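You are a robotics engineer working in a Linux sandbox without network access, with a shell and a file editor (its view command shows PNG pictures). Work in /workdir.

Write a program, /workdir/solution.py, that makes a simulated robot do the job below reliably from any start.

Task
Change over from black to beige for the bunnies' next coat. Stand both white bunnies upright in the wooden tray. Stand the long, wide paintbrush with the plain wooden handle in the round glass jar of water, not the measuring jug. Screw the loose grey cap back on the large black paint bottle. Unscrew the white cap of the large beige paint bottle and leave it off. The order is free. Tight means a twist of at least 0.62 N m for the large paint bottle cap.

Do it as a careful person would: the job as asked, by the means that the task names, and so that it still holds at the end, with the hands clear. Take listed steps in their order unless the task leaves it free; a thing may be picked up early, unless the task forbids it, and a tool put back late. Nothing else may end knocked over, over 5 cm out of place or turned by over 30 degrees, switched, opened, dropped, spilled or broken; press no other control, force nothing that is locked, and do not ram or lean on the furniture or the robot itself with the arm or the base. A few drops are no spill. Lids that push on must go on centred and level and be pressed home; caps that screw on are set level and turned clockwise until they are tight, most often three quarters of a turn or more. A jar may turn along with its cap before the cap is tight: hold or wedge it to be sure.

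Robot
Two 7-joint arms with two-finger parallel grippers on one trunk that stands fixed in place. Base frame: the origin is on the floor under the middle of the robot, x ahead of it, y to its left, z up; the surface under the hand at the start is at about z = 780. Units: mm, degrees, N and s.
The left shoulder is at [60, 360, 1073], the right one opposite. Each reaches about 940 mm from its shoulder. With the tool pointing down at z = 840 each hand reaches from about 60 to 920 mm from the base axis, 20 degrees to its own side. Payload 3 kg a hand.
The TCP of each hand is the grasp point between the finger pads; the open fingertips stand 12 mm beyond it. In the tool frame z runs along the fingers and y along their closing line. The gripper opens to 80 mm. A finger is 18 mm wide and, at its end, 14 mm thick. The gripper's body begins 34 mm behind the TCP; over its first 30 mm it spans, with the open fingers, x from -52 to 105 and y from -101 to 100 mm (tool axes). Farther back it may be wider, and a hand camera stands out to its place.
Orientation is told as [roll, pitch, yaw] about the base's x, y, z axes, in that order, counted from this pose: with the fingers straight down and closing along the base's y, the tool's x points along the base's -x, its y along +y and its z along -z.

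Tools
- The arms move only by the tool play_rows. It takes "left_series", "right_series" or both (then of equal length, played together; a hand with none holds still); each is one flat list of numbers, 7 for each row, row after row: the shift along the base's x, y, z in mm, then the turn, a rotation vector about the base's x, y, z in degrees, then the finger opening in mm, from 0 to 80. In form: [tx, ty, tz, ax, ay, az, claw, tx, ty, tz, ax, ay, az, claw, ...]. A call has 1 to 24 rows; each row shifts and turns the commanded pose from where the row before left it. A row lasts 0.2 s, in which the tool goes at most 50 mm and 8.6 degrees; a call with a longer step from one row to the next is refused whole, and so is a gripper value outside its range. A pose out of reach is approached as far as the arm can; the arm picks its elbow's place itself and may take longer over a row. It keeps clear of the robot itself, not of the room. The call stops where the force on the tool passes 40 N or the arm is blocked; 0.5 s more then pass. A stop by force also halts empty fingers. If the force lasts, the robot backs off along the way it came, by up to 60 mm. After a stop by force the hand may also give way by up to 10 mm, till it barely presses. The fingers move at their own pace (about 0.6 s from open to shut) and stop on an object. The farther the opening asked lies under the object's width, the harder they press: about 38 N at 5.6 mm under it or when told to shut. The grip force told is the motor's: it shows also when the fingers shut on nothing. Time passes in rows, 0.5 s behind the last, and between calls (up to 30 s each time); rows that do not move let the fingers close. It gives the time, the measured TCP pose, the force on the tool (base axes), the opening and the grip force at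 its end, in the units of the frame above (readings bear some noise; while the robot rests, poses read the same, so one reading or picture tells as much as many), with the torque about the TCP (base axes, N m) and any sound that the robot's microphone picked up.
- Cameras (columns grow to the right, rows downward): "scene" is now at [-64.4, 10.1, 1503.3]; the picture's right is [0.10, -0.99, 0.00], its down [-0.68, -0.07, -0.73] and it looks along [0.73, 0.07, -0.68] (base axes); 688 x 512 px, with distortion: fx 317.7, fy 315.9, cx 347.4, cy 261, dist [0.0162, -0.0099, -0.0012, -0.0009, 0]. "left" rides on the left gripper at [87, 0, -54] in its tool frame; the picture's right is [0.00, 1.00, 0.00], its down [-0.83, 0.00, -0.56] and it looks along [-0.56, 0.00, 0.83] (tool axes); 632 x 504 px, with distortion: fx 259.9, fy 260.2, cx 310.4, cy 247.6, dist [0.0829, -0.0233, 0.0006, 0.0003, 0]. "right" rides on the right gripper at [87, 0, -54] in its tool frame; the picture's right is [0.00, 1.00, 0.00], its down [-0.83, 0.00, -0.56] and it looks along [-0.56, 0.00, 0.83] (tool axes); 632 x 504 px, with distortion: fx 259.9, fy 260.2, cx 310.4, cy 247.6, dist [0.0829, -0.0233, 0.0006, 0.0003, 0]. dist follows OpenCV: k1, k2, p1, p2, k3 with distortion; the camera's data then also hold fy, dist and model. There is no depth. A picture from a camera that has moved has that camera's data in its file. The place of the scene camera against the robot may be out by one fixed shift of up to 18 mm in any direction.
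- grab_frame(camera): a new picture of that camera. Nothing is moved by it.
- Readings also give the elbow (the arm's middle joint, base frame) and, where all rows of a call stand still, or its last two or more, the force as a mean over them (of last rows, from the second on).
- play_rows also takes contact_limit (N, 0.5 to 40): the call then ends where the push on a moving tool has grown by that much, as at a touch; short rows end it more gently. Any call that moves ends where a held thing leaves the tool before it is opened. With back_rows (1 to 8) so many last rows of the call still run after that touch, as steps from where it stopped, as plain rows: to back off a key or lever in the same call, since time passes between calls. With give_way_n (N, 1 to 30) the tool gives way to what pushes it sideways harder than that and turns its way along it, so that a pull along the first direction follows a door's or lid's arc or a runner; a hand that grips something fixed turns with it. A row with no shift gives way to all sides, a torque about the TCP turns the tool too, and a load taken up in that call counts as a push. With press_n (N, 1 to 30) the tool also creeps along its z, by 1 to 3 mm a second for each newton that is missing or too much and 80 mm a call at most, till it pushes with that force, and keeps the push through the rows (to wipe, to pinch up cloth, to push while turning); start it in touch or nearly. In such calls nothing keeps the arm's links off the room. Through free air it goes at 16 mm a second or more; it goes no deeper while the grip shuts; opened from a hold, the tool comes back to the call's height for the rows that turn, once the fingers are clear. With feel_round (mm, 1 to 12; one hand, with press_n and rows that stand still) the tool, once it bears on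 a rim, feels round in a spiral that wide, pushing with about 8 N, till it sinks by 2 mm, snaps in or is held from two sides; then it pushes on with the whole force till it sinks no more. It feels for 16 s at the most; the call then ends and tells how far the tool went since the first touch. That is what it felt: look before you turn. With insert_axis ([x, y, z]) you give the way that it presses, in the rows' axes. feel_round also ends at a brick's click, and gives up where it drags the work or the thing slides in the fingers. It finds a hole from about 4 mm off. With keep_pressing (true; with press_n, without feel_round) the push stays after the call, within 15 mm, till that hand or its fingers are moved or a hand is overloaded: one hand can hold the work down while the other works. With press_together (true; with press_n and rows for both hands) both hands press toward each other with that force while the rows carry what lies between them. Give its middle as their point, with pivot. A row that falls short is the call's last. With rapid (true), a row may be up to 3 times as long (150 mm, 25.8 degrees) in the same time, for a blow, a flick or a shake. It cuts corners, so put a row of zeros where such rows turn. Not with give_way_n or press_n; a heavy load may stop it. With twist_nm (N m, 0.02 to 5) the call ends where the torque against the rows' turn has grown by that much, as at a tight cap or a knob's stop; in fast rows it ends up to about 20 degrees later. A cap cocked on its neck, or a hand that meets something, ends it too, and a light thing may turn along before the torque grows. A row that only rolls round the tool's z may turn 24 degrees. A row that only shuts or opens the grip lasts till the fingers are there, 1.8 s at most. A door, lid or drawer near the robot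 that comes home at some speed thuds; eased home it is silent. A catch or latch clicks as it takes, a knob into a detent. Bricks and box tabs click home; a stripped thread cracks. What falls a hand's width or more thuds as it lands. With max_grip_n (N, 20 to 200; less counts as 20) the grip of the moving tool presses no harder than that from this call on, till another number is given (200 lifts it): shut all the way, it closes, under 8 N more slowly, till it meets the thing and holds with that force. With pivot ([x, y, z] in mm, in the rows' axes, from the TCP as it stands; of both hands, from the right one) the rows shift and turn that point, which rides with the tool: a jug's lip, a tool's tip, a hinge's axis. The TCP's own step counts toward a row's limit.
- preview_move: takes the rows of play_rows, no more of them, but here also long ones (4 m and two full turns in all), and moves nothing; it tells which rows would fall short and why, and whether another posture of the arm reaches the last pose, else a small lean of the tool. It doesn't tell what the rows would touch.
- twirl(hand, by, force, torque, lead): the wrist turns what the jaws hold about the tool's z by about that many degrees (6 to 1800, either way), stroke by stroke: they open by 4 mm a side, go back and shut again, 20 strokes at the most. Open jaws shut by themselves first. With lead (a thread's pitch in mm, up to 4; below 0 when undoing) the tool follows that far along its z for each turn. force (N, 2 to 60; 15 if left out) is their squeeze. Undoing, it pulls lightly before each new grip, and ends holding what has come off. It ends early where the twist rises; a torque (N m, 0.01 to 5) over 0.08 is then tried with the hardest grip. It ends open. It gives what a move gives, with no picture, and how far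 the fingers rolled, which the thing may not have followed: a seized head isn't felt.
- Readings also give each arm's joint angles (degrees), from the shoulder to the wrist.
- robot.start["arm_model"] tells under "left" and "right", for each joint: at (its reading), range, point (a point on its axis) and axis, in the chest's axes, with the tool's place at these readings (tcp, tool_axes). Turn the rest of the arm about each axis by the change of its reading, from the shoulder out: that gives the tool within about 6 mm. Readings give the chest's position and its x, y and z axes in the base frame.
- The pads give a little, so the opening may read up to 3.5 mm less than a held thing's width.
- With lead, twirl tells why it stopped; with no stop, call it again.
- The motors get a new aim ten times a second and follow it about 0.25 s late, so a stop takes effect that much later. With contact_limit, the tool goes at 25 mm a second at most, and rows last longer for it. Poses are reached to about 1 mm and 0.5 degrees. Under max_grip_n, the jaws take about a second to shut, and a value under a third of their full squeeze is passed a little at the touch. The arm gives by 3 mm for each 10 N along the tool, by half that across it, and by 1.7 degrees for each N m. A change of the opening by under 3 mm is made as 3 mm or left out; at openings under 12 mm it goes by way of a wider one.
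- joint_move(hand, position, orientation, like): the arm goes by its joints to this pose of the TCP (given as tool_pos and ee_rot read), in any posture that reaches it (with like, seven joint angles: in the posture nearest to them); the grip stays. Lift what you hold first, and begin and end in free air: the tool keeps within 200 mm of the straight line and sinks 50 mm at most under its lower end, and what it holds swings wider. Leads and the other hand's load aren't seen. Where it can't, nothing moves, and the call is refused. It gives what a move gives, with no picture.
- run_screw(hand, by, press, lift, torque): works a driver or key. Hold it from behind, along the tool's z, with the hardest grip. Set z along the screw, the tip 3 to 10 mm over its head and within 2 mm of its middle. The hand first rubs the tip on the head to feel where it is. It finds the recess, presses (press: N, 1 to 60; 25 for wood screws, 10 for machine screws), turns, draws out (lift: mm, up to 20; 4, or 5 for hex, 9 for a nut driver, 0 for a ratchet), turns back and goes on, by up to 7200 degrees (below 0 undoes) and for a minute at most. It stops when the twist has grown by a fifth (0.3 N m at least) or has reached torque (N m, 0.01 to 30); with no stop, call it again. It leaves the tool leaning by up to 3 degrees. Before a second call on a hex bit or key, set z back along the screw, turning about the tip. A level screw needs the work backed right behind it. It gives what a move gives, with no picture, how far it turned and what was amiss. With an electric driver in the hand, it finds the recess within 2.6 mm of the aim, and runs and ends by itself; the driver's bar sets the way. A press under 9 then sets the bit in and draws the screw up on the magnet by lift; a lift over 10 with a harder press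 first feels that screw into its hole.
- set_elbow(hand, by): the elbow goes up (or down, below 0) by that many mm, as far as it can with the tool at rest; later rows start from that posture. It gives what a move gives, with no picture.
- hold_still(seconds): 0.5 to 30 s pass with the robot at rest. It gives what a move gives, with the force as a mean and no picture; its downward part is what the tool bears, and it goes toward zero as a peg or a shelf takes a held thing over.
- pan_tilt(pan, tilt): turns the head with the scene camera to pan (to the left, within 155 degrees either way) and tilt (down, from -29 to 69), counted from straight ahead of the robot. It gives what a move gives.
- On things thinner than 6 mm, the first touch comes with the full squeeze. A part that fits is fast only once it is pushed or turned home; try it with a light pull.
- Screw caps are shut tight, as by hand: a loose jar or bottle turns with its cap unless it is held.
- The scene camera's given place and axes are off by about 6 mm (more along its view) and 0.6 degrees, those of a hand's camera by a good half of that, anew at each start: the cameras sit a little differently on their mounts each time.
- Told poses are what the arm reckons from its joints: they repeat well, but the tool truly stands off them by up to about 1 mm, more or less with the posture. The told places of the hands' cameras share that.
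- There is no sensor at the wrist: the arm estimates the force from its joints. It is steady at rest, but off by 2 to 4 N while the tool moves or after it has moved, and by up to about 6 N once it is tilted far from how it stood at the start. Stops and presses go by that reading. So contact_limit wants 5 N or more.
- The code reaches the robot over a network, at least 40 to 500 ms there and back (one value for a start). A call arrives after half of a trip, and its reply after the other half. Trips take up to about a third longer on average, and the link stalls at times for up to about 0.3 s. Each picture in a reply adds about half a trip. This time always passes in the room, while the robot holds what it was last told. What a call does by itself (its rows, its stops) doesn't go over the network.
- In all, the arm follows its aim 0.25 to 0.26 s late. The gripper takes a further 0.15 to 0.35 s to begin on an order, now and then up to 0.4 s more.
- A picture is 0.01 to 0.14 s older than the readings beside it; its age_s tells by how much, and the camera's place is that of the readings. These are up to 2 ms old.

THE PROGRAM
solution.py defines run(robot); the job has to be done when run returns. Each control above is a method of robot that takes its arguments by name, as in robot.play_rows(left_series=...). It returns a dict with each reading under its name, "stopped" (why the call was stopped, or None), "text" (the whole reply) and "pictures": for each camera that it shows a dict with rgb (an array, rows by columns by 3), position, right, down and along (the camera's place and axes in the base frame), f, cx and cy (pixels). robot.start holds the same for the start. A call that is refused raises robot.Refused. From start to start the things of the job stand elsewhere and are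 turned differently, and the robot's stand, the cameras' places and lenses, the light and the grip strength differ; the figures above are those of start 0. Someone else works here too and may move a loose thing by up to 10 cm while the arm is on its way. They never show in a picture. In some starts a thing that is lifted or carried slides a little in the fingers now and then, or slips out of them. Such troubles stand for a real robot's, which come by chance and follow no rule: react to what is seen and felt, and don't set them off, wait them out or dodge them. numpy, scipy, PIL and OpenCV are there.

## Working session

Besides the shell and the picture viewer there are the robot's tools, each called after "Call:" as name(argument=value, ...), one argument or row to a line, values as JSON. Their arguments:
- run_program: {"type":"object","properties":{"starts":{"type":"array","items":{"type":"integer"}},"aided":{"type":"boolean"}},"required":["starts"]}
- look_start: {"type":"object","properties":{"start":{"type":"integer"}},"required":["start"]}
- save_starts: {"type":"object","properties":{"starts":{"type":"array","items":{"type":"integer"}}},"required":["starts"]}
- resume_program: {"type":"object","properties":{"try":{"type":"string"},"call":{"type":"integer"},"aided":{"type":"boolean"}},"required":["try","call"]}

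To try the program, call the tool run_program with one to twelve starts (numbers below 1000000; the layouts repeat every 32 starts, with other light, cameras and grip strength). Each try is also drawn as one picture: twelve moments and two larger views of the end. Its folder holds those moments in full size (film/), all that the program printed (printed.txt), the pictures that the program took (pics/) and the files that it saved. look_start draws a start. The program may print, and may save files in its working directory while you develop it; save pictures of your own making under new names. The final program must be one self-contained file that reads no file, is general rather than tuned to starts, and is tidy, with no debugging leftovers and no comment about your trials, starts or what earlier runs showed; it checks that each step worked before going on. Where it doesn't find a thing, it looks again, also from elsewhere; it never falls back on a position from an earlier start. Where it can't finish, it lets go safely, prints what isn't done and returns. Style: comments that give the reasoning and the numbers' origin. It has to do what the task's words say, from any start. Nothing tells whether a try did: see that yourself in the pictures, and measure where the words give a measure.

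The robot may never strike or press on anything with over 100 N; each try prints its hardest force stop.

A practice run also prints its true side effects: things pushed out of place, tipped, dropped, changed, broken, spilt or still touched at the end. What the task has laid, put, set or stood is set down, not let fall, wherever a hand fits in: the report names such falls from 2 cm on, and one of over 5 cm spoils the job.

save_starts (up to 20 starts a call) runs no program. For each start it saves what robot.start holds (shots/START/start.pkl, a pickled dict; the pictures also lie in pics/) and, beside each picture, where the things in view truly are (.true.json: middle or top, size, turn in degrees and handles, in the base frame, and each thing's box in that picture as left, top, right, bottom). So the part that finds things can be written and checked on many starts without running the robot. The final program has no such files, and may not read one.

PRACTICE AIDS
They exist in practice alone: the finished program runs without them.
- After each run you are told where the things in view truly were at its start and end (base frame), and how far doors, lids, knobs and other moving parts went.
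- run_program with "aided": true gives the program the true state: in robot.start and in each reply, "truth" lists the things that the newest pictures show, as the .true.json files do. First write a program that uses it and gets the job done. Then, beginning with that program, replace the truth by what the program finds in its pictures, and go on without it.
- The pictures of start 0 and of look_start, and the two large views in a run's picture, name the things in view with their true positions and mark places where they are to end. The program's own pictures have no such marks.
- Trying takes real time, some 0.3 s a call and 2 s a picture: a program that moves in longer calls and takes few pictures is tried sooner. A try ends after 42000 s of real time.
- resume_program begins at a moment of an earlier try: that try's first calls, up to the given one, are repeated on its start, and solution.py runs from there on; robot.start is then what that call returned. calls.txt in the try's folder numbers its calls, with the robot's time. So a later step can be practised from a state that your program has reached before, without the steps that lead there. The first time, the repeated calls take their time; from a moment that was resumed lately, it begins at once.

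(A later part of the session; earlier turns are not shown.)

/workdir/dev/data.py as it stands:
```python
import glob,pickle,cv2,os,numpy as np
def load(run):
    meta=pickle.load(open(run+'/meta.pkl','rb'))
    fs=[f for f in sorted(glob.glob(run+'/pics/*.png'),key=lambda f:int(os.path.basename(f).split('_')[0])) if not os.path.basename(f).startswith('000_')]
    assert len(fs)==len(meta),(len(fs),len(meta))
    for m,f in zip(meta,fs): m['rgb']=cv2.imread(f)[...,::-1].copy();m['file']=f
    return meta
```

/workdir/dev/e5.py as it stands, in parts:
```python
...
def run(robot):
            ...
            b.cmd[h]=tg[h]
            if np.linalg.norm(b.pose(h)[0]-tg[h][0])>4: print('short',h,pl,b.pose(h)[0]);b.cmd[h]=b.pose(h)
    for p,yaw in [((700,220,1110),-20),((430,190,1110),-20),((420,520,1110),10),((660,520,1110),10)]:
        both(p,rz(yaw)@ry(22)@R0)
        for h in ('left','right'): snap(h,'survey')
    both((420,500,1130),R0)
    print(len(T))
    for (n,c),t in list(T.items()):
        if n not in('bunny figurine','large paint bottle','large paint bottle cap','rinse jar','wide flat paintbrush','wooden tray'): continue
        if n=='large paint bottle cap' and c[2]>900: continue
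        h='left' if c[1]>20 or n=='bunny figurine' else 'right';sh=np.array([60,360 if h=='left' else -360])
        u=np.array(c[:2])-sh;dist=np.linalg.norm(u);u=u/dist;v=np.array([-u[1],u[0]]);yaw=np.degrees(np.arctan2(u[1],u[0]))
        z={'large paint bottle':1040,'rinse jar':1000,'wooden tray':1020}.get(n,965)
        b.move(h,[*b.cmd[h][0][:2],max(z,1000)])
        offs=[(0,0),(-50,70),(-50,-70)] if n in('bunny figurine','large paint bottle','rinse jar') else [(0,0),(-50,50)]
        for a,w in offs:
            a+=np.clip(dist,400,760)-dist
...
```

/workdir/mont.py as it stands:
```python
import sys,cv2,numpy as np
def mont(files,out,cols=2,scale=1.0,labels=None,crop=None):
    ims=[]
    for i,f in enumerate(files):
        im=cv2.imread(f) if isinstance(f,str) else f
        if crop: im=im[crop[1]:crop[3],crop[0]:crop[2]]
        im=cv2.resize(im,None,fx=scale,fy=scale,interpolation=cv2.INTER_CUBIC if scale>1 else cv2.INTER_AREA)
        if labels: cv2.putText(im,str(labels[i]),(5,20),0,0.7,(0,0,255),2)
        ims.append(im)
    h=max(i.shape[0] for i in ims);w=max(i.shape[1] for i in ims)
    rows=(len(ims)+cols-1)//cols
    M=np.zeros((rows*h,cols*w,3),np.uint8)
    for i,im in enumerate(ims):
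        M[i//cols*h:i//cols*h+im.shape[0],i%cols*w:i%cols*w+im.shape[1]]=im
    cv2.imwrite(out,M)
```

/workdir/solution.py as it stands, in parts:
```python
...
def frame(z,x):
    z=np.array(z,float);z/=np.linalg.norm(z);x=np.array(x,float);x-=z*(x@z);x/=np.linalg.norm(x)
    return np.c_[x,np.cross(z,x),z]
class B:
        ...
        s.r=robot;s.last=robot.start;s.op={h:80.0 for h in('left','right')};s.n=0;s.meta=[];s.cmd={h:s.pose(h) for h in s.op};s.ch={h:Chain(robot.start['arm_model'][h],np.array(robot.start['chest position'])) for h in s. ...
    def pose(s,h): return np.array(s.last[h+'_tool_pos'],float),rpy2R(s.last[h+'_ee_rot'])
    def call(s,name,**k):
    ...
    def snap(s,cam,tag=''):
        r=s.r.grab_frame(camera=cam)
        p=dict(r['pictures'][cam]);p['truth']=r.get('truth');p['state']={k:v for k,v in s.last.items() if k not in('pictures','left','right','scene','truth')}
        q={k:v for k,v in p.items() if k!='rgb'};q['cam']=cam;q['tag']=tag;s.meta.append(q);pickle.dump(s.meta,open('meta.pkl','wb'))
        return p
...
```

```bash
cd /workdir; cat > src/p0.py <<'E'
"""Change the paint over from black to beige.

Both bunnies go into the tray, the grey cap is screwed onto the black bottle, the
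white cap comes off the beige bottle and the wide brush is stood in the water jar.

Things are found with the hand cameras by matching simple models of their colours
and outlines. Every grasp is chosen from a family of grasps by how much room it
leaves round the hand and how far the joints stay from their limits. A step that
goes wrong raises Trouble; the hands then let go, the bench is surveyed again and
the step is begun anew.

Units are mm, degrees and N. A pose is a 4 x 4 matrix in the base frame.
"""
from functools import cached_property
from itertools import product

import cv2
import numpy as np
from scipy.optimize import minimize
from scipy.spatial.transform import Rotation

TABLE = 780.0                       # height of the bench top
OPEN = 80.0                         # widest opening of the fingers
DOWN = np.diag([-1.0, 1.0, -1.0])   # tool axes with the fingers straight down
UP = np.array([0.0, 0.0, 1.0])


class Trouble(Exception):
    """A step did not go as planned."""


# ------------------------------------------------------------------ geometry

def turn(x=0.0, y=0.0, z=0.0):
    """Rotation matrix of a rotation vector in degrees."""
    return Rotation.from_rotvec([x, y, z], degrees=True).as_matrix()


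def turn_between(a, b):
    """Rotation vector in degrees that takes the axes of pose a to those of b."""
    return Rotation.from_matrix(b[:3, :3] @ a[:3, :3].T).as_rotvec(degrees=True)


def pose(place=(0, 0, 0), axes=np.eye(3)):
    matrix = np.eye(4)
    matrix[:3, :3], matrix[:3, 3] = axes, place
    return matrix


def raised(start, by):
    return pose(by * UP) @ start


def upright_tool(xy, z, yaw):
    return pose([xy[0], xy[1], z], turn(z=yaw) @ DOWN)


def apply(matrix, points):
    return np.asarray(points) @ matrix[:3, :3].T + matrix[:3, 3]


def unit(vectors):
    vectors = np.asarray(vectors, float)
    return vectors / np.maximum(np.linalg.norm(vectors, axis=-1, keepdims=True), 1e-9)


def heading(degrees):
    """Level unit vector(s) with that azimuth."""
    angle = np.radians(degrees)
    return np.stack([np.cos(angle), np.sin(angle), 0 * angle], -1)


def azimuth(vector):
    return np.degrees(np.arctan2(vector[1], vector[0]))


def apart(a, b):
    """Level distance between two poses."""
    return np.linalg.norm(a[:2, 3] - b[:2, 3])


def lean_of(axis):
    """Rotation vector of the shortest turn that takes the vertical to this axis."""
    return unit(np.cross(UP, axis)) * np.degrees(np.arccos(np.clip(axis[2], -1, 1)))


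def grid(*axes):
    """All combinations of the given coordinates, one point a row."""
    return np.stack(np.meshgrid(*axes, indexing="ij"), -1).reshape(-1, len(axes))


E
cat > dev/motion0.py <<'E'
import pickle
class Arm:
    def __init__(s,rig,name):
        s.rig,s.name=rig,name;s.side=1 if name=='left' else -1
        s.shoulder=np.array([60,360.*s.side,1073]);s.aim=s.pose;s.claw=OPEN
    def read(s,k): return np.array(s.rig.state[s.name+'_'+k],float)
    @property
    def pose(s): return pose(s.read('tool_pos'),Rotation.from_euler('xyz',s.read('ee_rot'),degrees=True).as_matrix()@DOWN)
    def split(s,tool):
        lean=lean_of(-tool[:3,2]);yaw=azimuth(turn(*lean).T@-tool[:3,0])
        middle=azimuth(tool[:3,3]-s.shoulder)-45*s.side
        return np.r_[tool[:3,3],lean,middle+(yaw-middle+180)%360-180]
    def rows(s,goal,step=45,n=1):
        a,b=s.split(s.aim),s.split(goal);d=b-a
        n=int(np.ceil(max(n,np.linalg.norm(d[:3])/step,np.linalg.norm(d[3:])/7)))
        P=[pose(v[:3],turn(*v[3:6])@turn(z=v[6])@DOWN) for v in np.linspace(a,b,n+1)]
        return [[*(q[:3,3]-p[:3,3]),*turn_between(p,q),s.claw] for p,q in zip(P,P[1:])]+[[0]*6+[s.claw]]*2
class Rig:
    def __init__(s,robot):
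        s.robot=robot;s.state=robot.start;s.left=Arm(s,'left');s.right=Arm(s,'right');s.meta=[];s.T={}
    def move(s,goals):
        n=max(len(a.rows(g))-2 for a,g in goals.items());rows={a:a.rows(g,n=n) for a,g in goals.items()}
        for i in range(0,n+2,24):
            s.state=s.robot.play_rows(**{a.name+'_series':np.ravel(r[i:i+24]).astype(float).tolist() for a,r in rows.items()})
            t=s.state['text']
            if s.state['stopped'] or 'leant' in t or 'hardest' in t: print('!!',t[-400:]);break
        for a,g in goals.items():
            a.aim=g
            if np.linalg.norm(a.pose[:3,3]-g[:3,3])>4 or np.linalg.norm(turn_between(a.pose,g))>3: print('short',a.name,a.split(g).round(),a.split(a.pose).round());a.aim=a.pose
    def snap(s,a,tag):
        r=s.robot.grab_frame(camera=a.name);p={k:v for k,v in r['pictures'][a.name].items() if k!='rgb'}
        p.update(truth=r['truth'],cam=a.name,tag=tag,tool=a.pose,opening=float(a.read('opening')));s.meta.append(p);pickle.dump(s.meta,open('meta.pkl','wb'))
        for t in r['truth']:
            if 'centre' in t:
                for k in [k for k in s.T if k[0]==t['name'] and np.linalg.norm(np.subtract(k[1],t['centre']))<8]: del s.T[k]
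                s.T[(t['name'],tuple(t['centre']))]=t
def run(robot):
    r=Rig(robot)
    for x,y,yaw in [(640,170,0),(400,170,0),(400,500,15)]:
        r.move({a:pose([x,y*a.side,1060],turn(z=yaw*a.side)@turn(y=10)@DOWN) for a in(r.left,r.right)})
        for a in(r.left,r.right): r.snap(a,'survey')
    park={a:upright_tool([400,500*a.side],1060,0) for a in(r.left,r.right)}
    last=None
    for (n,c),t in sorted(r.T.items(),key=lambda k:k[0][1][1]):
        if n not in('bunny figurine','large paint bottle','large paint bottle cap','rinse jar','wide flat paintbrush','wooden tray'): continue
        if n=='large paint bottle cap' and c[2]>900: continue
        a=r.left if c[1]>20 or n=='bunny figurine' else r.right
        if last is not None and last is not a: r.move({last:raised(last.aim,1040-last.aim[2,3])});r.move({last:park[last]})
        last=a
        u=np.array(c[:2])-a.shoulder[:2];d=np.linalg.norm(u);az=azimuth(u);xy=a.shoulder[:2]+u/d*np.clip(d,330,760)
        z={'large paint bottle':1000,'rinse jar':990,'wooden tray':1020}.get(n,965)
        for k in ((-55,0,55) if n!='wooden tray' else (-40,40)):
            r.move({a:upright_tool(xy-20*heading(az+k)[:2],z,az+k)});r.snap(a,n+str(c))
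    print(len(r.T),r.state['time'])
E
cat src/p0.py dev/motion0.py > solution.py
```

```text
(no output)
```

Call:
run_program(
  starts=[0,1,2,5,7,13],
  aided=true,
)

```text
start 0: the program ran to its end; ended at 93 s after 57 calls; force stops 0; side effects: none; picture: runs/010_start0/film.png
truly, at the start (base frame, mm): bunny figurine middle [591.0, 127.0, 810.0], turned 90.0 degrees; wooden tray top [360.0, 300.0, 785.0], turned -90.0 degrees; bunny figurine middle [650.0, 68.0, 810.0], turned 91.0 degrees; wide flat paintbrush middle [535.0, -306.0, 785.0], turned 82.0 degrees; rinse jar middle [400.0, -360.0, 828.0], turned -90.0 degrees; large paint bottle middle [577.0, -98.0, 851.0], turned -112.0 degrees; large paint bottle middle [380.0, -10.0, 851.0], turned -90.0 degrees; large paint bottle cap middle [380.0, -10.0, 919.0], turned -90.0 degrees; lower palette sheet middle [627.0, 90.0, 780.0], its own corners [[505.0, 226.0, 783.0], [518.0, -39.0, 781.0], [742.0, -41.0, 780.0], [735.0, 240.0, 786.0]], 100% lying open; upper palette sheet middle [631.0, 83.0, 781.0], its own corners [[504.0, 220.0, 783.0], [535.0, -63.0, 786.0], [749.0, -54.0, 785.0], [734.0, 238.0, 787.0]], 100% lying open; wooden tray middle [360.0, 300.0, 791.0], turned -90.0 degrees; paint cup middle [625.0, -320.0, 798.0], turned -90.0 degrees; large paint bottle cap middle [420.0, -200.0, 792.0], turned -90.0 degrees; paint cup middle [645.0, -245.0, 798.0], turned -90.0 degrees; banding wheel plate middle [600.0, 445.0, 820.0], turned to 0.0 degrees (shut 0.0, open 360.0); small paint bottle cap middle [810.0, -365.0, 865.0], turned -76.0 degrees
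truly, at the end (base frame, mm): bunny figurine middle [591.0, 127.0, 810.0], turned 90.0 degrees; wooden tray top [360.0, 300.0, 785.0], turned -90.0 degrees; bunny figurine middle [650.0, 68.0, 810.0], turned 91.0 degrees; wide flat paintbrush middle [535.0, -306.0, 785.0], turned 82.0 degrees; rinse jar middle [400.0, -360.0, 828.0], turned -90.0 degrees; large paint bottle middle [577.0, -98.0, 851.0], turned -112.0 degrees; large paint bottle middle [380.0, -10.0, 851.0], turned -90.0 degrees; wooden tray middle [360.0, 300.0, 791.0], turned -90.0 degrees; large paint bottle cap middle [380.0, -10.0, 919.0], turned -90.0 degrees; banding wheel plate middle [600.0, 445.0, 820.0], turned to 0.0 degrees (shut 0.0, open 360.0); cleaning rag middle [583.0, -637.0, 781.0], its own corners [[491.0, -558.0, 781.0], [503.0, -725.0, 781.0], [670.0, -714.0, 783.0], [658.0, -547.0, 781.0]], 100% lying open; banding wheel middle [600.0, 445.0, 797.0], turned -90.0 degrees; paint cup middle [625.0, -320.0, 798.0], turned -90.0 degrees; fine paintbrush middle [753.0, -579.0, 862.0], turned 153.0 degrees; large paint bottle cap middle [420.0, -200.0, 792.0], turned -90.0 degrees; lower palette sheet middle [627.0, 90.0, 780.0], its own corners [[505.0, 226.0, 783.0], [518.0, -39.0, 781.0], [742.0, -41.0, 780.0], [735.0, 240.0, 786.0]], 100% lying open
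truly, parts that move: banding wheel plate turns from 0 (shut) to 360 (open) degrees: 0 at the start, 0 to 0 on the way, 0 at the end; craft dryer switch slides from 0 (shut) to 12 (open) mm: 0 at the start, 0 to 0 on the way, 0 at the end
26 92.3

start 1: the program ran to its end; ended at 96 s after 57 calls; force stops 0; side effects: none; picture: runs/010_start1/film.png
truly, at the start (base frame, mm): bunny figurine middle [656.0, 128.0, 810.0], turned -143.0 degrees; wooden tray top [386.0, 260.0, 785.0], turned -121.0 degrees; bunny figurine middle [654.0, 47.0, 810.0], turned 16.0 degrees; wide flat paintbrush middle [585.0, -356.0, 785.0], turned 82.0 degrees; rinse jar middle [333.0, -252.0, 828.0], turned 144.0 degrees; large paint bottle middle [627.0, -148.0, 851.0], turned -112.0 degrees; large paint bottle middle [338.0, 22.0, 851.0], turned -73.0 degrees; large paint bottle cap middle [470.0, -250.0, 792.0], turned -90.0 degrees; paint cup middle [695.0, -295.0, 798.0], turned -90.0 degrees; large paint bottle cap middle [338.0, 22.0, 919.0], turned -73.0 degrees; paint cup middle [675.0, -370.0, 798.0], turned -90.0 degrees; paint cup middle [713.0, -218.0, 798.0], turned -90.0 degrees; lower palette sheet middle [677.0, 40.0, 780.0], its own corners [[555.0, 176.0, 783.0], [568.0, -89.0, 781.0], [792.0, -91.0, 780.0], [785.0, 190.0, 786.0]], 100% lying open; upper palette sheet middle [681.0, 33.0, 781.0], its own corners [[554.0, 170.0, 783.0], [585.0, -113.0, 786.0], [799.0, -104.0, 785.0], [784.0, 188.0, 787.0]], 100% lying open; banding wheel plate middle [650.0, 395.0, 820.0], turned to 0.0 degrees (shut 0.0, open 360.0)
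truly, at the end (base frame, mm): bunny figurine middle [656.0, 128.0, 810.0], turned -143.0 degrees; wooden tray top [386.0, 260.0, 785.0], turned -121.0 degrees; bunny figurine middle [654.0, 47.0, 810.0], turned 16.0 degrees; wide flat paintbrush middle [585.0, -356.0, 785.0], turned 82.0 degrees; rinse jar middle [333.0, -252.0, 828.0], turned 144.0 degrees; large paint bottle middle [627.0, -148.0, 851.0], turned -112.0 degrees; large paint bottle middle [338.0, 22.0, 851.0], turned -73.0 degrees; wooden tray middle [386.0, 260.0, 791.0], turned -121.0 degrees; large paint bottle cap middle [338.0, 22.0, 919.0], turned -73.0 degrees; large paint bottle cap middle [470.0, -250.0, 792.0], turned -90.0 degrees; banding wheel plate middle [650.0, 395.0, 820.0], turned to 0.0 degrees (shut 0.0, open 360.0); banding wheel middle [650.0, 395.0, 797.0], turned -90.0 degrees; paint cup middle [675.0, -370.0, 798.0], turned -90.0 degrees; cleaning rag middle [633.0, -687.0, 781.0], its own corners [[541.0, -608.0, 781.0], [553.0, -775.0, 781.0], [720.0, -764.0, 783.0], [708.0, -597.0, 781.0]], 100% lying open; lower palette sheet middle [677.0, 40.0, 780.0], its own corners [[555.0, 176.0, 783.0], [568.0, -89.0, 781.0], [792.0, -91.0, 780.0], [785.0, 190.0, 786.0]], 100% lying open; paint cup middle [695.0, -295.0, 798.0], turned -90.0 degrees
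truly, parts that move: banding wheel plate turns from 0 (shut) to 360 (open) degrees: 0 at the start, 0 to 0 on the way, 0 at the end; craft dryer switch slides from 0 (shut) to 12 (open) mm: 0 at the start, 0 to 0 on the way, 0 at the end
27 95.1

start 2: the program ran to its end; ended at 92 s after 57 calls; force stops 0; side effects: none; picture: runs/010_start2/film.png
truly, at the start (base frame, mm): bunny figurine middle [568.0, 249.0, 810.0], turned -151.0 degrees; wooden tray top [385.0, 612.0, 785.0], turned -83.0 degrees; bunny figurine middle [621.0, 352.0, 810.0], turned 143.0 degrees; wide flat paintbrush middle [535.0, -156.0, 785.0], turned 82.0 degrees; rinse jar middle [430.0, -345.0, 828.0], turned 29.0 degrees; large paint bottle middle [577.0, 52.0, 851.0], turned -112.0 degrees; large paint bottle middle [459.0, 253.0, 851.0], turned 132.0 degrees; large paint bottle cap middle [459.0, 253.0, 919.0], turned 132.0 degrees; large paint bottle cap middle [420.0, -50.0, 792.0], turned -90.0 degrees; paint cup middle [645.0, -95.0, 798.0], turned -90.0 degrees; paint cup middle [663.0, -18.0, 798.0], turned -90.0 degrees; paint cup middle [625.0, -170.0, 798.0], turned -90.0 degrees
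truly, at the end (base frame, mm): bunny figurine middle [568.0, 249.0, 810.0], turned -151.0 degrees; wooden tray top [385.0, 612.0, 785.0], turned -83.0 degrees; bunny figurine middle [621.0, 352.0, 810.0], turned 143.0 degrees; wide flat paintbrush middle [535.0, -156.0, 785.0], turned 82.0 degrees; rinse jar middle [430.0, -345.0, 828.0], turned 29.0 degrees; large paint bottle middle [577.0, 52.0, 851.0], turned -112.0 degrees; large paint bottle middle [459.0, 253.0, 851.0], turned 132.0 degrees; wooden tray middle [385.0, 612.0, 791.0], turned -83.0 degrees; banding wheel plate middle [600.0, 595.0, 820.0], turned to 0.0 degrees (shut 0.0, open 360.0); banding wheel middle [600.0, 595.0, 797.0], turned -90.0 degrees; cleaning rag middle [583.0, -487.0, 781.0], its own corners [[491.0, -408.0, 781.0], [503.0, -575.0, 781.0], [670.0, -564.0, 783.0], [658.0, -397.0, 781.0]], 100% lying open; large paint bottle cap middle [459.0, 253.0, 919.0], turned 132.0 degrees; fine paintbrush middle [753.0, -429.0, 862.0], turned 153.0 degrees; craft dryer middle [630.0, 794.0, 809.0], turned -135.0 degrees; small flat paintbrush middle [772.0, -449.0, 866.0], turned -98.0 degrees; sponge middle [740.0, -535.0, 796.0]
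truly, parts that move: banding wheel plate turns from 0 (shut) to 360 (open) degrees: 0 at the start, 0 to 0 on the way, 0 at the end; craft dryer switch slides from 0 (shut) to 12 (open) mm: 0 at the start, 0 to 0 on the way, 0 at the end
29 92.0

start 5: the program ran to its end; ended at 91 s after 57 calls; force stops 0; side effects: none; picture: runs/010_start5/film.png
truly, at the start (base frame, mm): bunny figurine middle [517.0, 263.0, 810.0], turned -72.0 degrees; wooden tray top [339.0, 423.0, 785.0], turned 103.0 degrees; bunny figurine middle [672.0, 135.0, 792.0], turned -52.0 degrees; wide flat paintbrush middle [535.0, -256.0, 785.0], turned 82.0 degrees; rinse jar middle [302.0, -138.0, 828.0], turned -124.0 degrees; large paint bottle middle [577.0, -48.0, 851.0], turned -113.0 degrees; large paint bottle middle [298.0, -11.0, 851.0], turned 110.0 degrees; paint cup middle [645.0, -195.0, 798.0], turned -90.0 degrees; paint cup middle [625.0, -270.0, 798.0], turned -90.0 degrees; small paint bottle cap middle [810.0, -315.0, 865.0], turned -76.0 degrees; paint cup middle [663.0, -118.0, 798.0], turned -90.0 degrees; small paint bottle cap middle [818.0, -383.0, 865.0], turned -91.0 degrees; small paint bottle middle [810.0, -315.0, 823.0], turned -76.0 degrees; wooden stir stick middle [725.0, -350.0, 781.0], turned -86.0 degrees; banding wheel plate middle [600.0, 495.0, 820.0], turned to 0.0 degrees (shut 0.0, open 360.0); large paint bottle cap middle [420.0, -150.0, 792.0], turned -90.0 degrees
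truly, at the end (base frame, mm): bunny figurine middle [517.0, 263.0, 810.0], turned -72.0 degrees; wooden tray top [339.0, 423.0, 785.0], turned 103.0 degrees; bunny figurine middle [672.0, 135.0, 792.0], turned -52.0 degrees; wide flat paintbrush middle [535.0, -256.0, 785.0], turned 82.0 degrees; rinse jar middle [302.0, -138.0, 828.0], turned -124.0 degrees; large paint bottle middle [577.0, -48.0, 851.0], turned -113.0 degrees; large paint bottle middle [298.0, -11.0, 851.0], turned 110.0 degrees; wooden tray middle [339.0, 423.0, 791.0], turned 103.0 degrees; banding wheel plate middle [600.0, 495.0, 820.0], turned to 0.0 degrees (shut 0.0, open 360.0); banding wheel middle [600.0, 495.0, 797.0], turned -90.0 degrees; cleaning rag middle [583.0, -587.0, 781.0], its own corners [[491.0, -508.0, 781.0], [503.0, -675.0, 781.0], [670.0, -664.0, 783.0], [658.0, -498.0, 781.0]], 100% lying open; fine paintbrush middle [753.0, -529.0, 862.0], turned 153.0 degrees; paint cup middle [625.0, -270.0, 798.0], turned -90.0 degrees; small flat paintbrush middle [772.0, -549.0, 866.0], turned -98.0 degrees; medium flat paintbrush middle [789.0, -516.0, 875.0], turned 23.0 degrees; large paint bottle cap middle [420.0, -150.0, 792.0], turned -90.0 degrees
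truly, parts that move: banding wheel plate turns from 0 (shut) to 360 (open) degrees: 0 at the start, 0 to 0 on the way, 0 at the end; craft dryer switch slides from 0 (shut) to 12 (open) mm: 0 at the start, 0 to 0 on the way, 0 at the end
29 90.9

start 7: the program ran to its end; ended at 85 s after 57 calls; force stops 0; side effects: none; picture: runs/010_start7/film.png
truly, at the start (base frame, mm): bunny figurine middle [612.0, 322.0, 810.0], turned -88.0 degrees; wooden tray top [430.0, 326.0, 785.0], turned 84.0 degrees; bunny figurine middle [712.0, 242.0, 810.0], turned 126.0 degrees; wide flat paintbrush middle [585.0, -156.0, 785.0], turned 82.0 degrees; rinse jar middle [329.0, -145.0, 828.0], turned -171.0 degrees; large paint bottle middle [627.0, 52.0, 851.0], turned -113.0 degrees; large paint bottle middle [508.0, 96.0, 851.0], turned 62.0 degrees; large paint bottle cap middle [508.0, 96.0, 919.0], turned 62.0 degrees; wooden tray middle [430.0, 326.0, 791.0], turned 84.0 degrees; paint cup middle [675.0, -170.0, 798.0], turned -90.0 degrees; paint cup middle [695.0, -95.0, 798.0], turned -90.0 degrees; small paint bottle cap middle [860.0, -215.0, 865.0], turned -76.0 degrees; large paint bottle cap middle [470.0, -50.0, 792.0], turned -90.0 degrees; paint cup middle [713.0, -18.0, 798.0], turned -90.0 degrees; small paint bottle cap middle [868.0, -283.0, 865.0], turned -91.0 degrees; lower palette sheet middle [677.0, 240.0, 780.0], its own corners [[555.0, 376.0, 783.0], [568.0, 111.0, 781.0], [792.0, 109.0, 780.0], [785.0, 389.0, 786.0]], 100% lying open
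truly, at the end (base frame, mm): bunny figurine middle [612.0, 322.0, 810.0], turned -88.0 degrees; wooden tray top [430.0, 326.0, 785.0], turned 84.0 degrees; bunny figurine middle [712.0, 242.0, 810.0], turned 126.0 degrees; wide flat paintbrush middle [585.0, -156.0, 785.0], turned 82.0 degrees; rinse jar middle [329.0, -145.0, 828.0], turned -171.0 degrees; large paint bottle middle [627.0, 52.0, 851.0], turned -113.0 degrees; large paint bottle middle [508.0, 96.0, 851.0], turned 62.0 degrees; wooden tray middle [430.0, 326.0, 791.0], turned 84.0 degrees; large paint bottle cap middle [508.0, 96.0, 919.0], turned 62.0 degrees; lower palette sheet middle [677.0, 240.0, 780.0], its own corners [[555.0, 376.0, 783.0], [568.0, 111.0, 781.0], [792.0, 109.0, 780.0], [785.0, 389.0, 786.0]], 100% lying open; cleaning rag middle [633.0, -487.0, 781.0], its own corners [[541.0, -408.0, 781.0], [553.0, -575.0, 781.0], [720.0, -564.0, 783.0], [708.0, -398.0, 781.0]], 100% lying open; upper palette sheet middle [681.0, 233.0, 781.0], its own corners [[554.0, 370.0, 783.0], [585.0, 86.0, 786.0], [799.0, 96.0, 785.0], [784.0, 388.0, 787.0]], 100% lying open; banding wheel plate middle [650.0, 595.0, 820.0], turned to 0.0 degrees (shut 0.0, open 360.0); banding wheel middle [650.0, 595.0, 797.0], turned -90.0 degrees; large paint bottle cap middle [470.0, -50.0, 792.0], turned -90.0 degrees; fine paintbrush middle [803.0, -429.0, 862.0], turned 153.0 degrees
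truly, parts that move: banding wheel plate turns from 0 (shut) to 360 (open) degrees: 0 at the start, 0 to 0 on the way, 0 at the end
25 84.5

start 13: the program ran to its end; ended at 90 s after 57 calls; force stops 0; side effects: none; picture: runs/010_start13/film.png
truly, at the start (base frame, mm): bunny figurine middle [701.0, 228.0, 810.0], turned 145.0 degrees; wooden tray top [383.0, 430.0, 785.0], turned -104.0 degrees; bunny figurine middle [599.0, 133.0, 810.0], turned -153.0 degrees; wide flat paintbrush middle [585.0, -256.0, 785.0], turned 82.0 degrees; rinse jar middle [351.0, -361.0, 828.0], turned 75.0 degrees; large paint bottle middle [627.0, -48.0, 851.0], turned -113.0 degrees; large paint bottle middle [516.0, 126.0, 851.0], turned 108.0 degrees; large paint bottle cap middle [516.0, 126.0, 919.0], turned 108.0 degrees; paint cup middle [675.0, -270.0, 798.0], turned -90.0 degrees; paint cup middle [695.0, -195.0, 798.0], turned -90.0 degrees; small paint bottle cap middle [860.0, -315.0, 865.0], turned -76.0 degrees; paint cup middle [713.0, -118.0, 798.0], turned -90.0 degrees; small paint bottle cap middle [868.0, -383.0, 865.0], turned -91.0 degrees; small paint bottle middle [860.0, -315.0, 823.0], turned -76.0 degrees; wooden stir stick middle [775.0, -350.0, 781.0], turned -86.0 degrees; large paint bottle cap middle [470.0, -150.0, 792.0], turned -90.0 degrees
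truly, at the end (base frame, mm): bunny figurine middle [701.0, 228.0, 810.0], turned 145.0 degrees; wooden tray top [383.0, 430.0, 785.0], turned -104.0 degrees; wide flat paintbrush middle [585.0, -256.0, 785.0], turned 82.0 degrees; rinse jar middle [351.0, -361.0, 828.0], turned 75.0 degrees; large paint bottle middle [627.0, -48.0, 851.0], turned -113.0 degrees; large paint bottle middle [516.0, 126.0, 851.0], turned 108.0 degrees; wooden tray middle [383.0, 430.0, 791.0], turned -104.0 degrees; large paint bottle cap middle [516.0, 126.0, 919.0], turned 108.0 degrees; banding wheel plate middle [650.0, 495.0, 820.0], turned to 0.0 degrees (shut 0.0, open 360.0); banding wheel middle [650.0, 495.0, 797.0], turned -90.0 degrees; cleaning rag middle [633.0, -587.0, 781.0], its own corners [[541.0, -508.0, 781.0], [553.0, -675.0, 781.0], [720.0, -664.0, 783.0], [708.0, -498.0, 781.0]], 100% lying open; fine paintbrush middle [803.0, -529.0, 862.0], turned 153.0 degrees; large paint bottle cap middle [470.0, -150.0, 792.0], turned -90.0 degrees; paint cup middle [675.0, -270.0, 798.0], turned -90.0 degrees
truly, parts that move: banding wheel plate turns from 0 (shut) to 360 (open) degrees: 0 at the start, 0 to 0 on the way, 0 at the end; craft dryer switch slides from 0 (shut) to 12 (open) mm: 0 at the start, 0 to 0 on the way, 0 at the end
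27 90.1
```

```bash
cd /workdir; cat > src/p1.py <<'E'
# ------------------------------------------------------------------- pictures

# A hand camera's nominal pose in the tool frame (columns: right, down, along).
MOUNT = pose([87, 0, -54], np.array([[0, -0.827, -0.562], [1, 0, 0], [0, -0.562, 0.827]]))

# Sharp edges of the dark pad at +y with the fingers open, in the tool frame, as
# measured in hand pictures. Each runs with the dark side to its right.
PAD_EDGES = [((9, 40.5, 9.3), (9, 48, 9.3)), ((9, 49, 8), (9, 49, -4.5)),
             ((6, 48.4, -5), (-8, 48.4, -5)), ((-9, 47.5, -4.8), (-9, 41.5, -4.8)),
             ((-9, 40.6, -3.5), (-9, 40.3, -0.5)), ((-8, 39.9, 9.8), (-4, 39.8, 10.2))]


def sample(image, pixels):
    """Bilinear look-up of an image at an array (rows, columns, 2) of pixel places."""
    return cv2.remap(image, pixels.astype(np.float32), None, cv2.INTER_LINEAR)


class View:
    """A hand camera's picture, freed of lens distortion, and the pose it was taken from."""

    def __init__(self, picture, tool, opening, mount=MOUNT):
        self.lens = np.array([[picture["f"], 0, picture["cx"]],
                              [0, picture.get("fy", picture["f"]), picture["cy"]], [0, 0, 1]])
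        self.size = picture["rgb"].shape[1::-1]
        maps = cv2.initUndistortRectifyMap(self.lens, np.array(picture.get("dist", [0.0] * 5)),
                                           None, self.lens, self.size, cv2.CV_32FC1)
        self.rgb = cv2.remap(np.ascontiguousarray(picture["rgb"]), *maps, cv2.INTER_CUBIC)
        self.inside = cv2.remap(np.ones(self.size[::-1], np.uint8), *maps, cv2.INTER_NEAREST)
        self.tool, self.opening, self.mount = tool, opening, mount

    @property
    def eye(self):
        return apply(self.tool, self.mount[:3, 3])

    def pixels(self, points, shifts=np.zeros((1, 3))):
        """Pixel places (shift, point, 2) of points of the base frame, moved by each shift."""
        matrix = self.lens @ (self.tool @ self.mount)[:3, :3].T
        rays = (((points - self.eye) @ matrix.T).astype(np.float32)
                + (shifts @ matrix.T).astype(np.float32)[:, None])
        return np.clip(rays[..., :2] / np.maximum(rays[..., 2:], 1e-3), -9999, 9999)


def calibrate_mount(views):
    """Find where a hand camera really sits from where it shows the open finger pads."""
    steps = np.linspace(0, 1, 6)[:, None]
    points = np.vstack([np.array(a) + steps * np.subtract(b, a) for a, b in PAD_EDGES])
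    ahead = points + np.repeat([unit(np.subtract(b, a)) for a, b in PAD_EDGES], len(steps), 0)
    both = np.vstack([points, points * [1, -1, 1], ahead, ahead * [1, -1, 1]])
    count = 2 * len(points)
    # The median over several pictures blurs the background away and keeps the pads.
    grey = np.median([view.rgb.mean(2) for view in views], 0).astype(np.float32)
    lens = views[0].lens

    def mount_of(change):
        return pose(MOUNT[:3, 3] + change[:3], turn(*change[3:]) @ MOUNT[:3, :3])

    def cost(change, image):
        rays = apply(np.linalg.inv(mount_of(change)), both) @ lens.T
        at = rays[:, :2] / rays[:, 2:]
        normal = unit(at[count:] - at[:count])[:, ::-1] * [1, -1]
        normal[count // 2:] *= -1
        light, dark = ndimage.map_coordinates(
            image, np.moveaxis([at[:count] + normal, at[:count] - normal], 2, 0)[::-1], order=1)
        # The mounts scatter by some 2.5 mm and 0.35 degrees.
        prior = np.sum((change / np.repeat([2.5, 0.35], 3)) ** 2)
        return -np.mean(np.tanh((light - dark) / 60)) + 0.0005 * prior

    steps = np.arange(-8, 8.1, 1.6)
    coarse = cv2.GaussianBlur(grey, (0, 0), 2.5)
    change = min((np.r_[shift, 0, 0, 0] for shift in grid(steps, steps, steps)),
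                 key=lambda c: cost(c, coarse))
    for image in (coarse, cv2.GaussianBlur(grey, (0, 0), 1.0)):
        change = minimize(cost, change, (image,), "BFGS", options={"eps": 0.01}).x
    return mount_of(change)


E
sed -i 's/^from scipy.optimize import minimize/from scipy import ndimage\nfrom scipy.optimize import minimize/' src/p0.py
cat > dev/lib.py <<'E'
import sys,glob,pickle,os,time
sys.path[:0]=['/workdir/dev','/workdir']
from data import load
from mont import mont
for _f in sorted(glob.glob('/workdir/src/p[0-9].py')): exec(compile(open(_f).read(),_f,'exec'))
np.set_printoptions(precision=2,suppress=True,linewidth=170)
def views(run,cal=True):
    m=load(run);V=[]
    for p in m:
        v=View(p,p['tool'],p['opening']);v.tag=p['tag'];v.cam=p['cam'];v.truth=p['truth'];v.p=p;V.append(v)
    for h in('left','right'):
        f=run+f'/mount_{h}.npy'
        if not os.path.exists(f) or cal=='new': np.save(f,calibrate_mount([v for v in V if v.cam==h][:3]))
        for v in V:
            if v.cam==h and cal: v.mount=np.load(f)
    return V
def truth(V):
    T={}
    for v in V:
        for t in v.truth:
            if 'centre' in t: T[(t['name'],tuple(t['centre']))]=t
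    g=lambda n:[t for (k,c),t in T.items() if k==n]
    o={'bunnies':g('bunny figurine'),'jar':g('rinse jar')[0],'brush':g('wide flat paintbrush')[0],'tray':g('wooden tray')[0]}
    caps=sorted(g('large paint bottle cap'),key=lambda t:t['centre'][2]);o['cap']=caps[0]
    b=sorted(g('large paint bottle'),key=lambda t:np.hypot(*np.subtract(t['centre'],caps[-1]['centre'])[:2]));o['beige'],o['black']=b[0],b[-1]
    return o
RUNS=sorted(glob.glob('/workdir/runs/010_*'))
def warp(v,o,a,b,w,h,img=None):
    i,j=np.meshgrid(np.arange(w),np.arange(h));P=np.array(o)+i[...,None]*np.array(a)+j[...,None]*np.array(b)
    uv=v.pixels(P.reshape(-1,3))[0].reshape(h,w,2)
    return cv2.remap(v.rgb if img is None else img,uv,None,cv2.INTER_CUBIC)
E
cat > dev/t.py <<'E'
from lib import *
ims=[]
for run in RUNS:
    t0=time.time();V=views(run,'new');T=truth(V)
    for h in('left','right'):
        v=[v for v in V if v.cam==h][0];print(run[-8:],h,v.mount[:3,3]-MOUNT[:3,3],turn_between(MOUNT,v.mount),round(time.time()-t0,1))
        im=cv2.resize(v.rgb[290:410,140:480],None,fx=2,fy=2,interpolation=cv2.INTER_CUBIC)[...,::-1].copy()
        for a,b in PAD_EDGES:
            for s in(1,-1):
                uv=(v.pixels(apply(v.tool,np.array([a,b])*[1,s,1]))[0]-[140,290]+.5)*2-.5
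                cv2.line(im,*[tuple((q*16).astype(int)) for q in uv],(0,0,255),1,cv2.LINE_AA,4)
        ims.append(im)
    c=np.array(T['black']['centre'])
    out=[]
    for v in V:
        w=warp(v,[c[0]-30,c[1]-30,923],[.25,0,0],[0,.25,0],240,240).mean(2)
        m=(w<45).astype(np.uint8);n,l,st,ce=cv2.connectedComponentsWithStats(m);k=l[120,120]
        if k and 8000<st[k,4]<20000 and v.tag.startswith('large paint bottle('): out.append(np.r_[ce[k]/4-30,np.sqrt(st[k,4]/np.pi)/4]);print('    mouth',v.cam,v.tag[-20:],out[-1])
mont(ims[:8],'/workdir/v/a.png',cols=2)
E
cd dev; python t.py
```

```text
0_start0 left [-1.29 -5.09  3.01] [ 0.01 -0.08  0.13] 0.8
0_start0 right [ 2.42 -0.24 -2.08] [ 0.22 -0.03  0.01] 0.8
    mouth right 577.0, -98.0, 851.0) [ 0.06  0.49 17.45]
    mouth right 577.0, -98.0, 851.0) [ 0.25 -0.34 17.39]
    mouth right 577.0, -98.0, 851.0) [ 0.51 -0.5  17.35]
    mouth right 380.0, -10.0, 851.0) [-2.62  1.53 16.09]
    mouth right 380.0, -10.0, 851.0) [-0.44  0.44 16.88]
0_start1 left [ 3.17  3.23 -0.11] [-0.15 -0.22 -0.11] 0.8
0_start1 right [-5.29  1.37  5.33] [ 0.25  0.3  -0.09] 0.8
    mouth right 27.0, -148.0, 851.0) [-0.17  0.93 17.67]
    mouth right 27.0, -148.0, 851.0) [-0.13  0.26 17.61]
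    mouth right 27.0, -148.0, 851.0) [ 0.46 -0.18 17.64]
    mouth left (338.0, 22.0, 851.0) [ 9.53 -6.57 17.69]
    mouth left (338.0, 22.0, 851.0) [ 9.73 -3.04 17.65]
_start13 left [ 3.11 -1.59 -3.27] [-0.17 -0.17 -0.09] 0.8
_start13 right [1.83 1.45 4.6 ] [ 0.04 -0.13  0.1 ] 0.8
    mouth right 627.0, -48.0, 851.0) [ 0.17 -0.26 17.63]
    mouth right 627.0, -48.0, 851.0) [ 0.27 -0.72 17.56]
    mouth right 627.0, -48.0, 851.0) [ 0.89 -0.21 17.59]
    mouth left 516.0, 126.0, 851.0) [ 0.01  1.18 17.13]
    mouth left 516.0, 126.0, 851.0) [ 0.1   0.45 17.05]
0_start2 left [-2.43  1.36 -1.  ] [0.03 0.05 0.19] 0.8
0_start2 right [ 1.35 -1.91 -1.43] [-0.05 -0.1   0.26] 0.8
    mouth left (577.0, 52.0, 851.0) [ 1.24  1.44 17.64]
    mouth left (577.0, 52.0, 851.0) [ 1.43  0.9  17.68]
    mouth left (577.0, 52.0, 851.0) [ 1.65  0.63 17.65]
    mouth left 459.0, 253.0, 851.0) [ 1.28  1.9  17.  ]
0_start5 left [-0.16  4.5   1.64] [ 0.17 -0.04 -0.11] 0.8
0_start5 right [-1.65 -0.25 -3.13] [0.19 0.02 0.08] 0.8
    mouth right 577.0, -48.0, 851.0) [-0.27 -0.21 17.48]
    mouth right 577.0, -48.0, 851.0) [ 0.38 -0.86 17.5 ]
    mouth right 577.0, -48.0, 851.0) [ 0.69 -0.67 17.48]
    mouth right 298.0, -11.0, 851.0) [-2.04 -1.28 16.08]
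0_start7 left [ 1.6  -1.78 -3.21] [ 0.02 -0.05  0.17] 0.8
0_start7 right [ 1.01 -0.05 -2.88] [-0.2  -0.17  0.06] 0.8
    mouth left (627.0, 52.0, 851.0) [ 0.21  0.27 17.77]
    mouth left (627.0, 52.0, 851.0) [-0.1  -0.32 17.71]
    mouth left (627.0, 52.0, 851.0) [-0.13 -0.39 17.64]
    mouth left (508.0, 96.0, 851.0) [-1.43 -0.14 17.33]
```

```bash
cd /workdir/dev; cat > t.py <<'E'
from lib import *
ims=[]
for run in RUNS[:1]+RUNS[2:3]:
    V=views(run);T=truth(V)
    for n,key in(('black','large paint bottle('),('beige','large paint bottle('),('jar','rinse'),('cap','large paint bottle cap')):
        c=np.array(T[n]['centre']);r={'jar':40}.get(n,25)
        # most oblique near view
        cand=[v for v in V if 150<np.linalg.norm((v.eye-c)[:2])<330 and (np.abs(v.pixels(np.array([[*c[:2],780],[*c[:2],2*c[2]-780]]))[0]-[310,160])<[280,150]).all()]
        v=min(cand,key=lambda v:(v.eye[2]-c[2])/np.linalg.norm((v.eye-c)[:2]))
        u=unit([*(v.eye-c)[:2],0]);s=np.cross(UP,u)
        w=warp(v,np.r_[c[:2],980]+u*r-s*56,s/2,-UP/2,224,420)[...,::-1].copy()
        for z in range(780,980,10): cv2.line(w,(0,(980-z)*2),(8,(980-z)*2),(0,0,255));cv2.putText(w,str(z),(9,(980-z)*2+3),0,.3,(0,0,255))
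        ims.append(w)
mont(ims,'/workdir/v/b.png',cols=8)
a=cv2.imread('/workdir/v/a.png')[:240];b=cv2.imread('/workdir/v/b.png')
V=views(RUNS[2]);c=[v.rgb[...,::-1] for v in V if v.tag[:5] in('rinse','large')][::3][:3]
mont(c,'/workdir/v/c.png',cols=3,scale=0.94);c=cv2.imread('/workdir/v/c.png')
W=b.shape[1];cv2.imwrite('/workdir/v/a.png',np.vstack([np.pad(x,((0,0),(0,W-x.shape[1]),(0,0))) for x in(a,b,c)]))
E
python t.py
```

```text
Traceback (most recent call last):
  File "/workdir/dev/t.py", line 9, in <module>
    v=min(cand,key=lambda v:(v.eye[2]-c[2])/np.linalg.norm((v.eye-c)[:2]))
ValueError: min() iterable argument is empty
```

View /workdir/v/a.png

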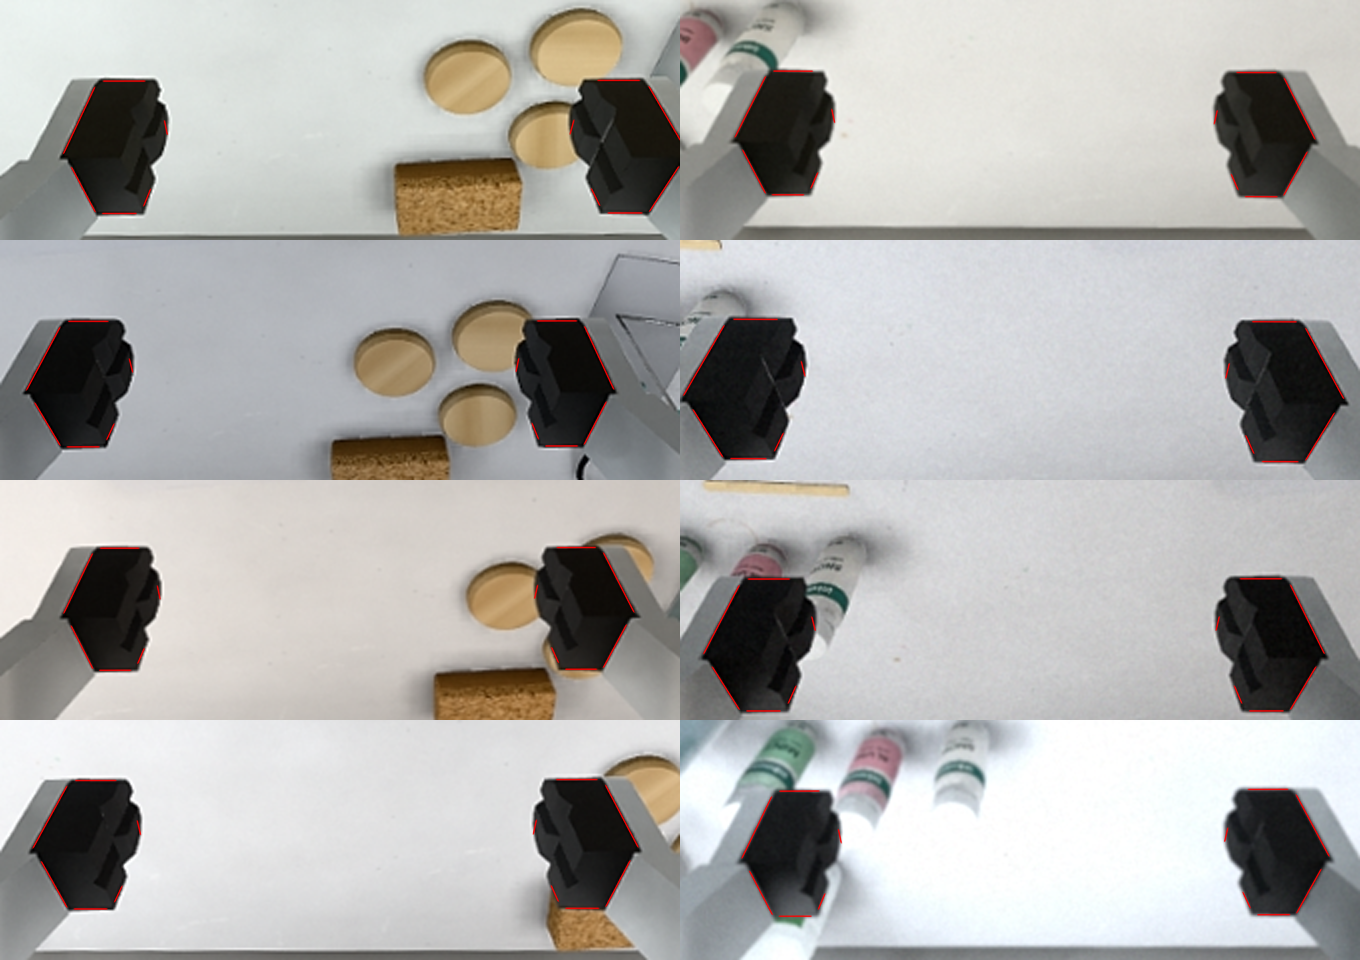

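```bash
cd /workdir/dev; sed -i 's/if 150</if 60</; s/<330 and/<400 and/; s/\[310,160\])<\[280,150\]/[310,200])<[290,195]/; s/;cv2.imwrite(.\/workdir\/v\/a.png.,np.vstack(\[np.pad(x,((0,0),(0,W-x.shape\[1\]),(0,0))) for x in(a,b,c)/;cv2.imwrite("\/workdir\/v\/a.png",np.vstack([np.pad(x,((0,0),(0,W-x.shape[1]),(0,0))) for x in(b,c)/' t.py; python t.py
```

```text
(no output)
```

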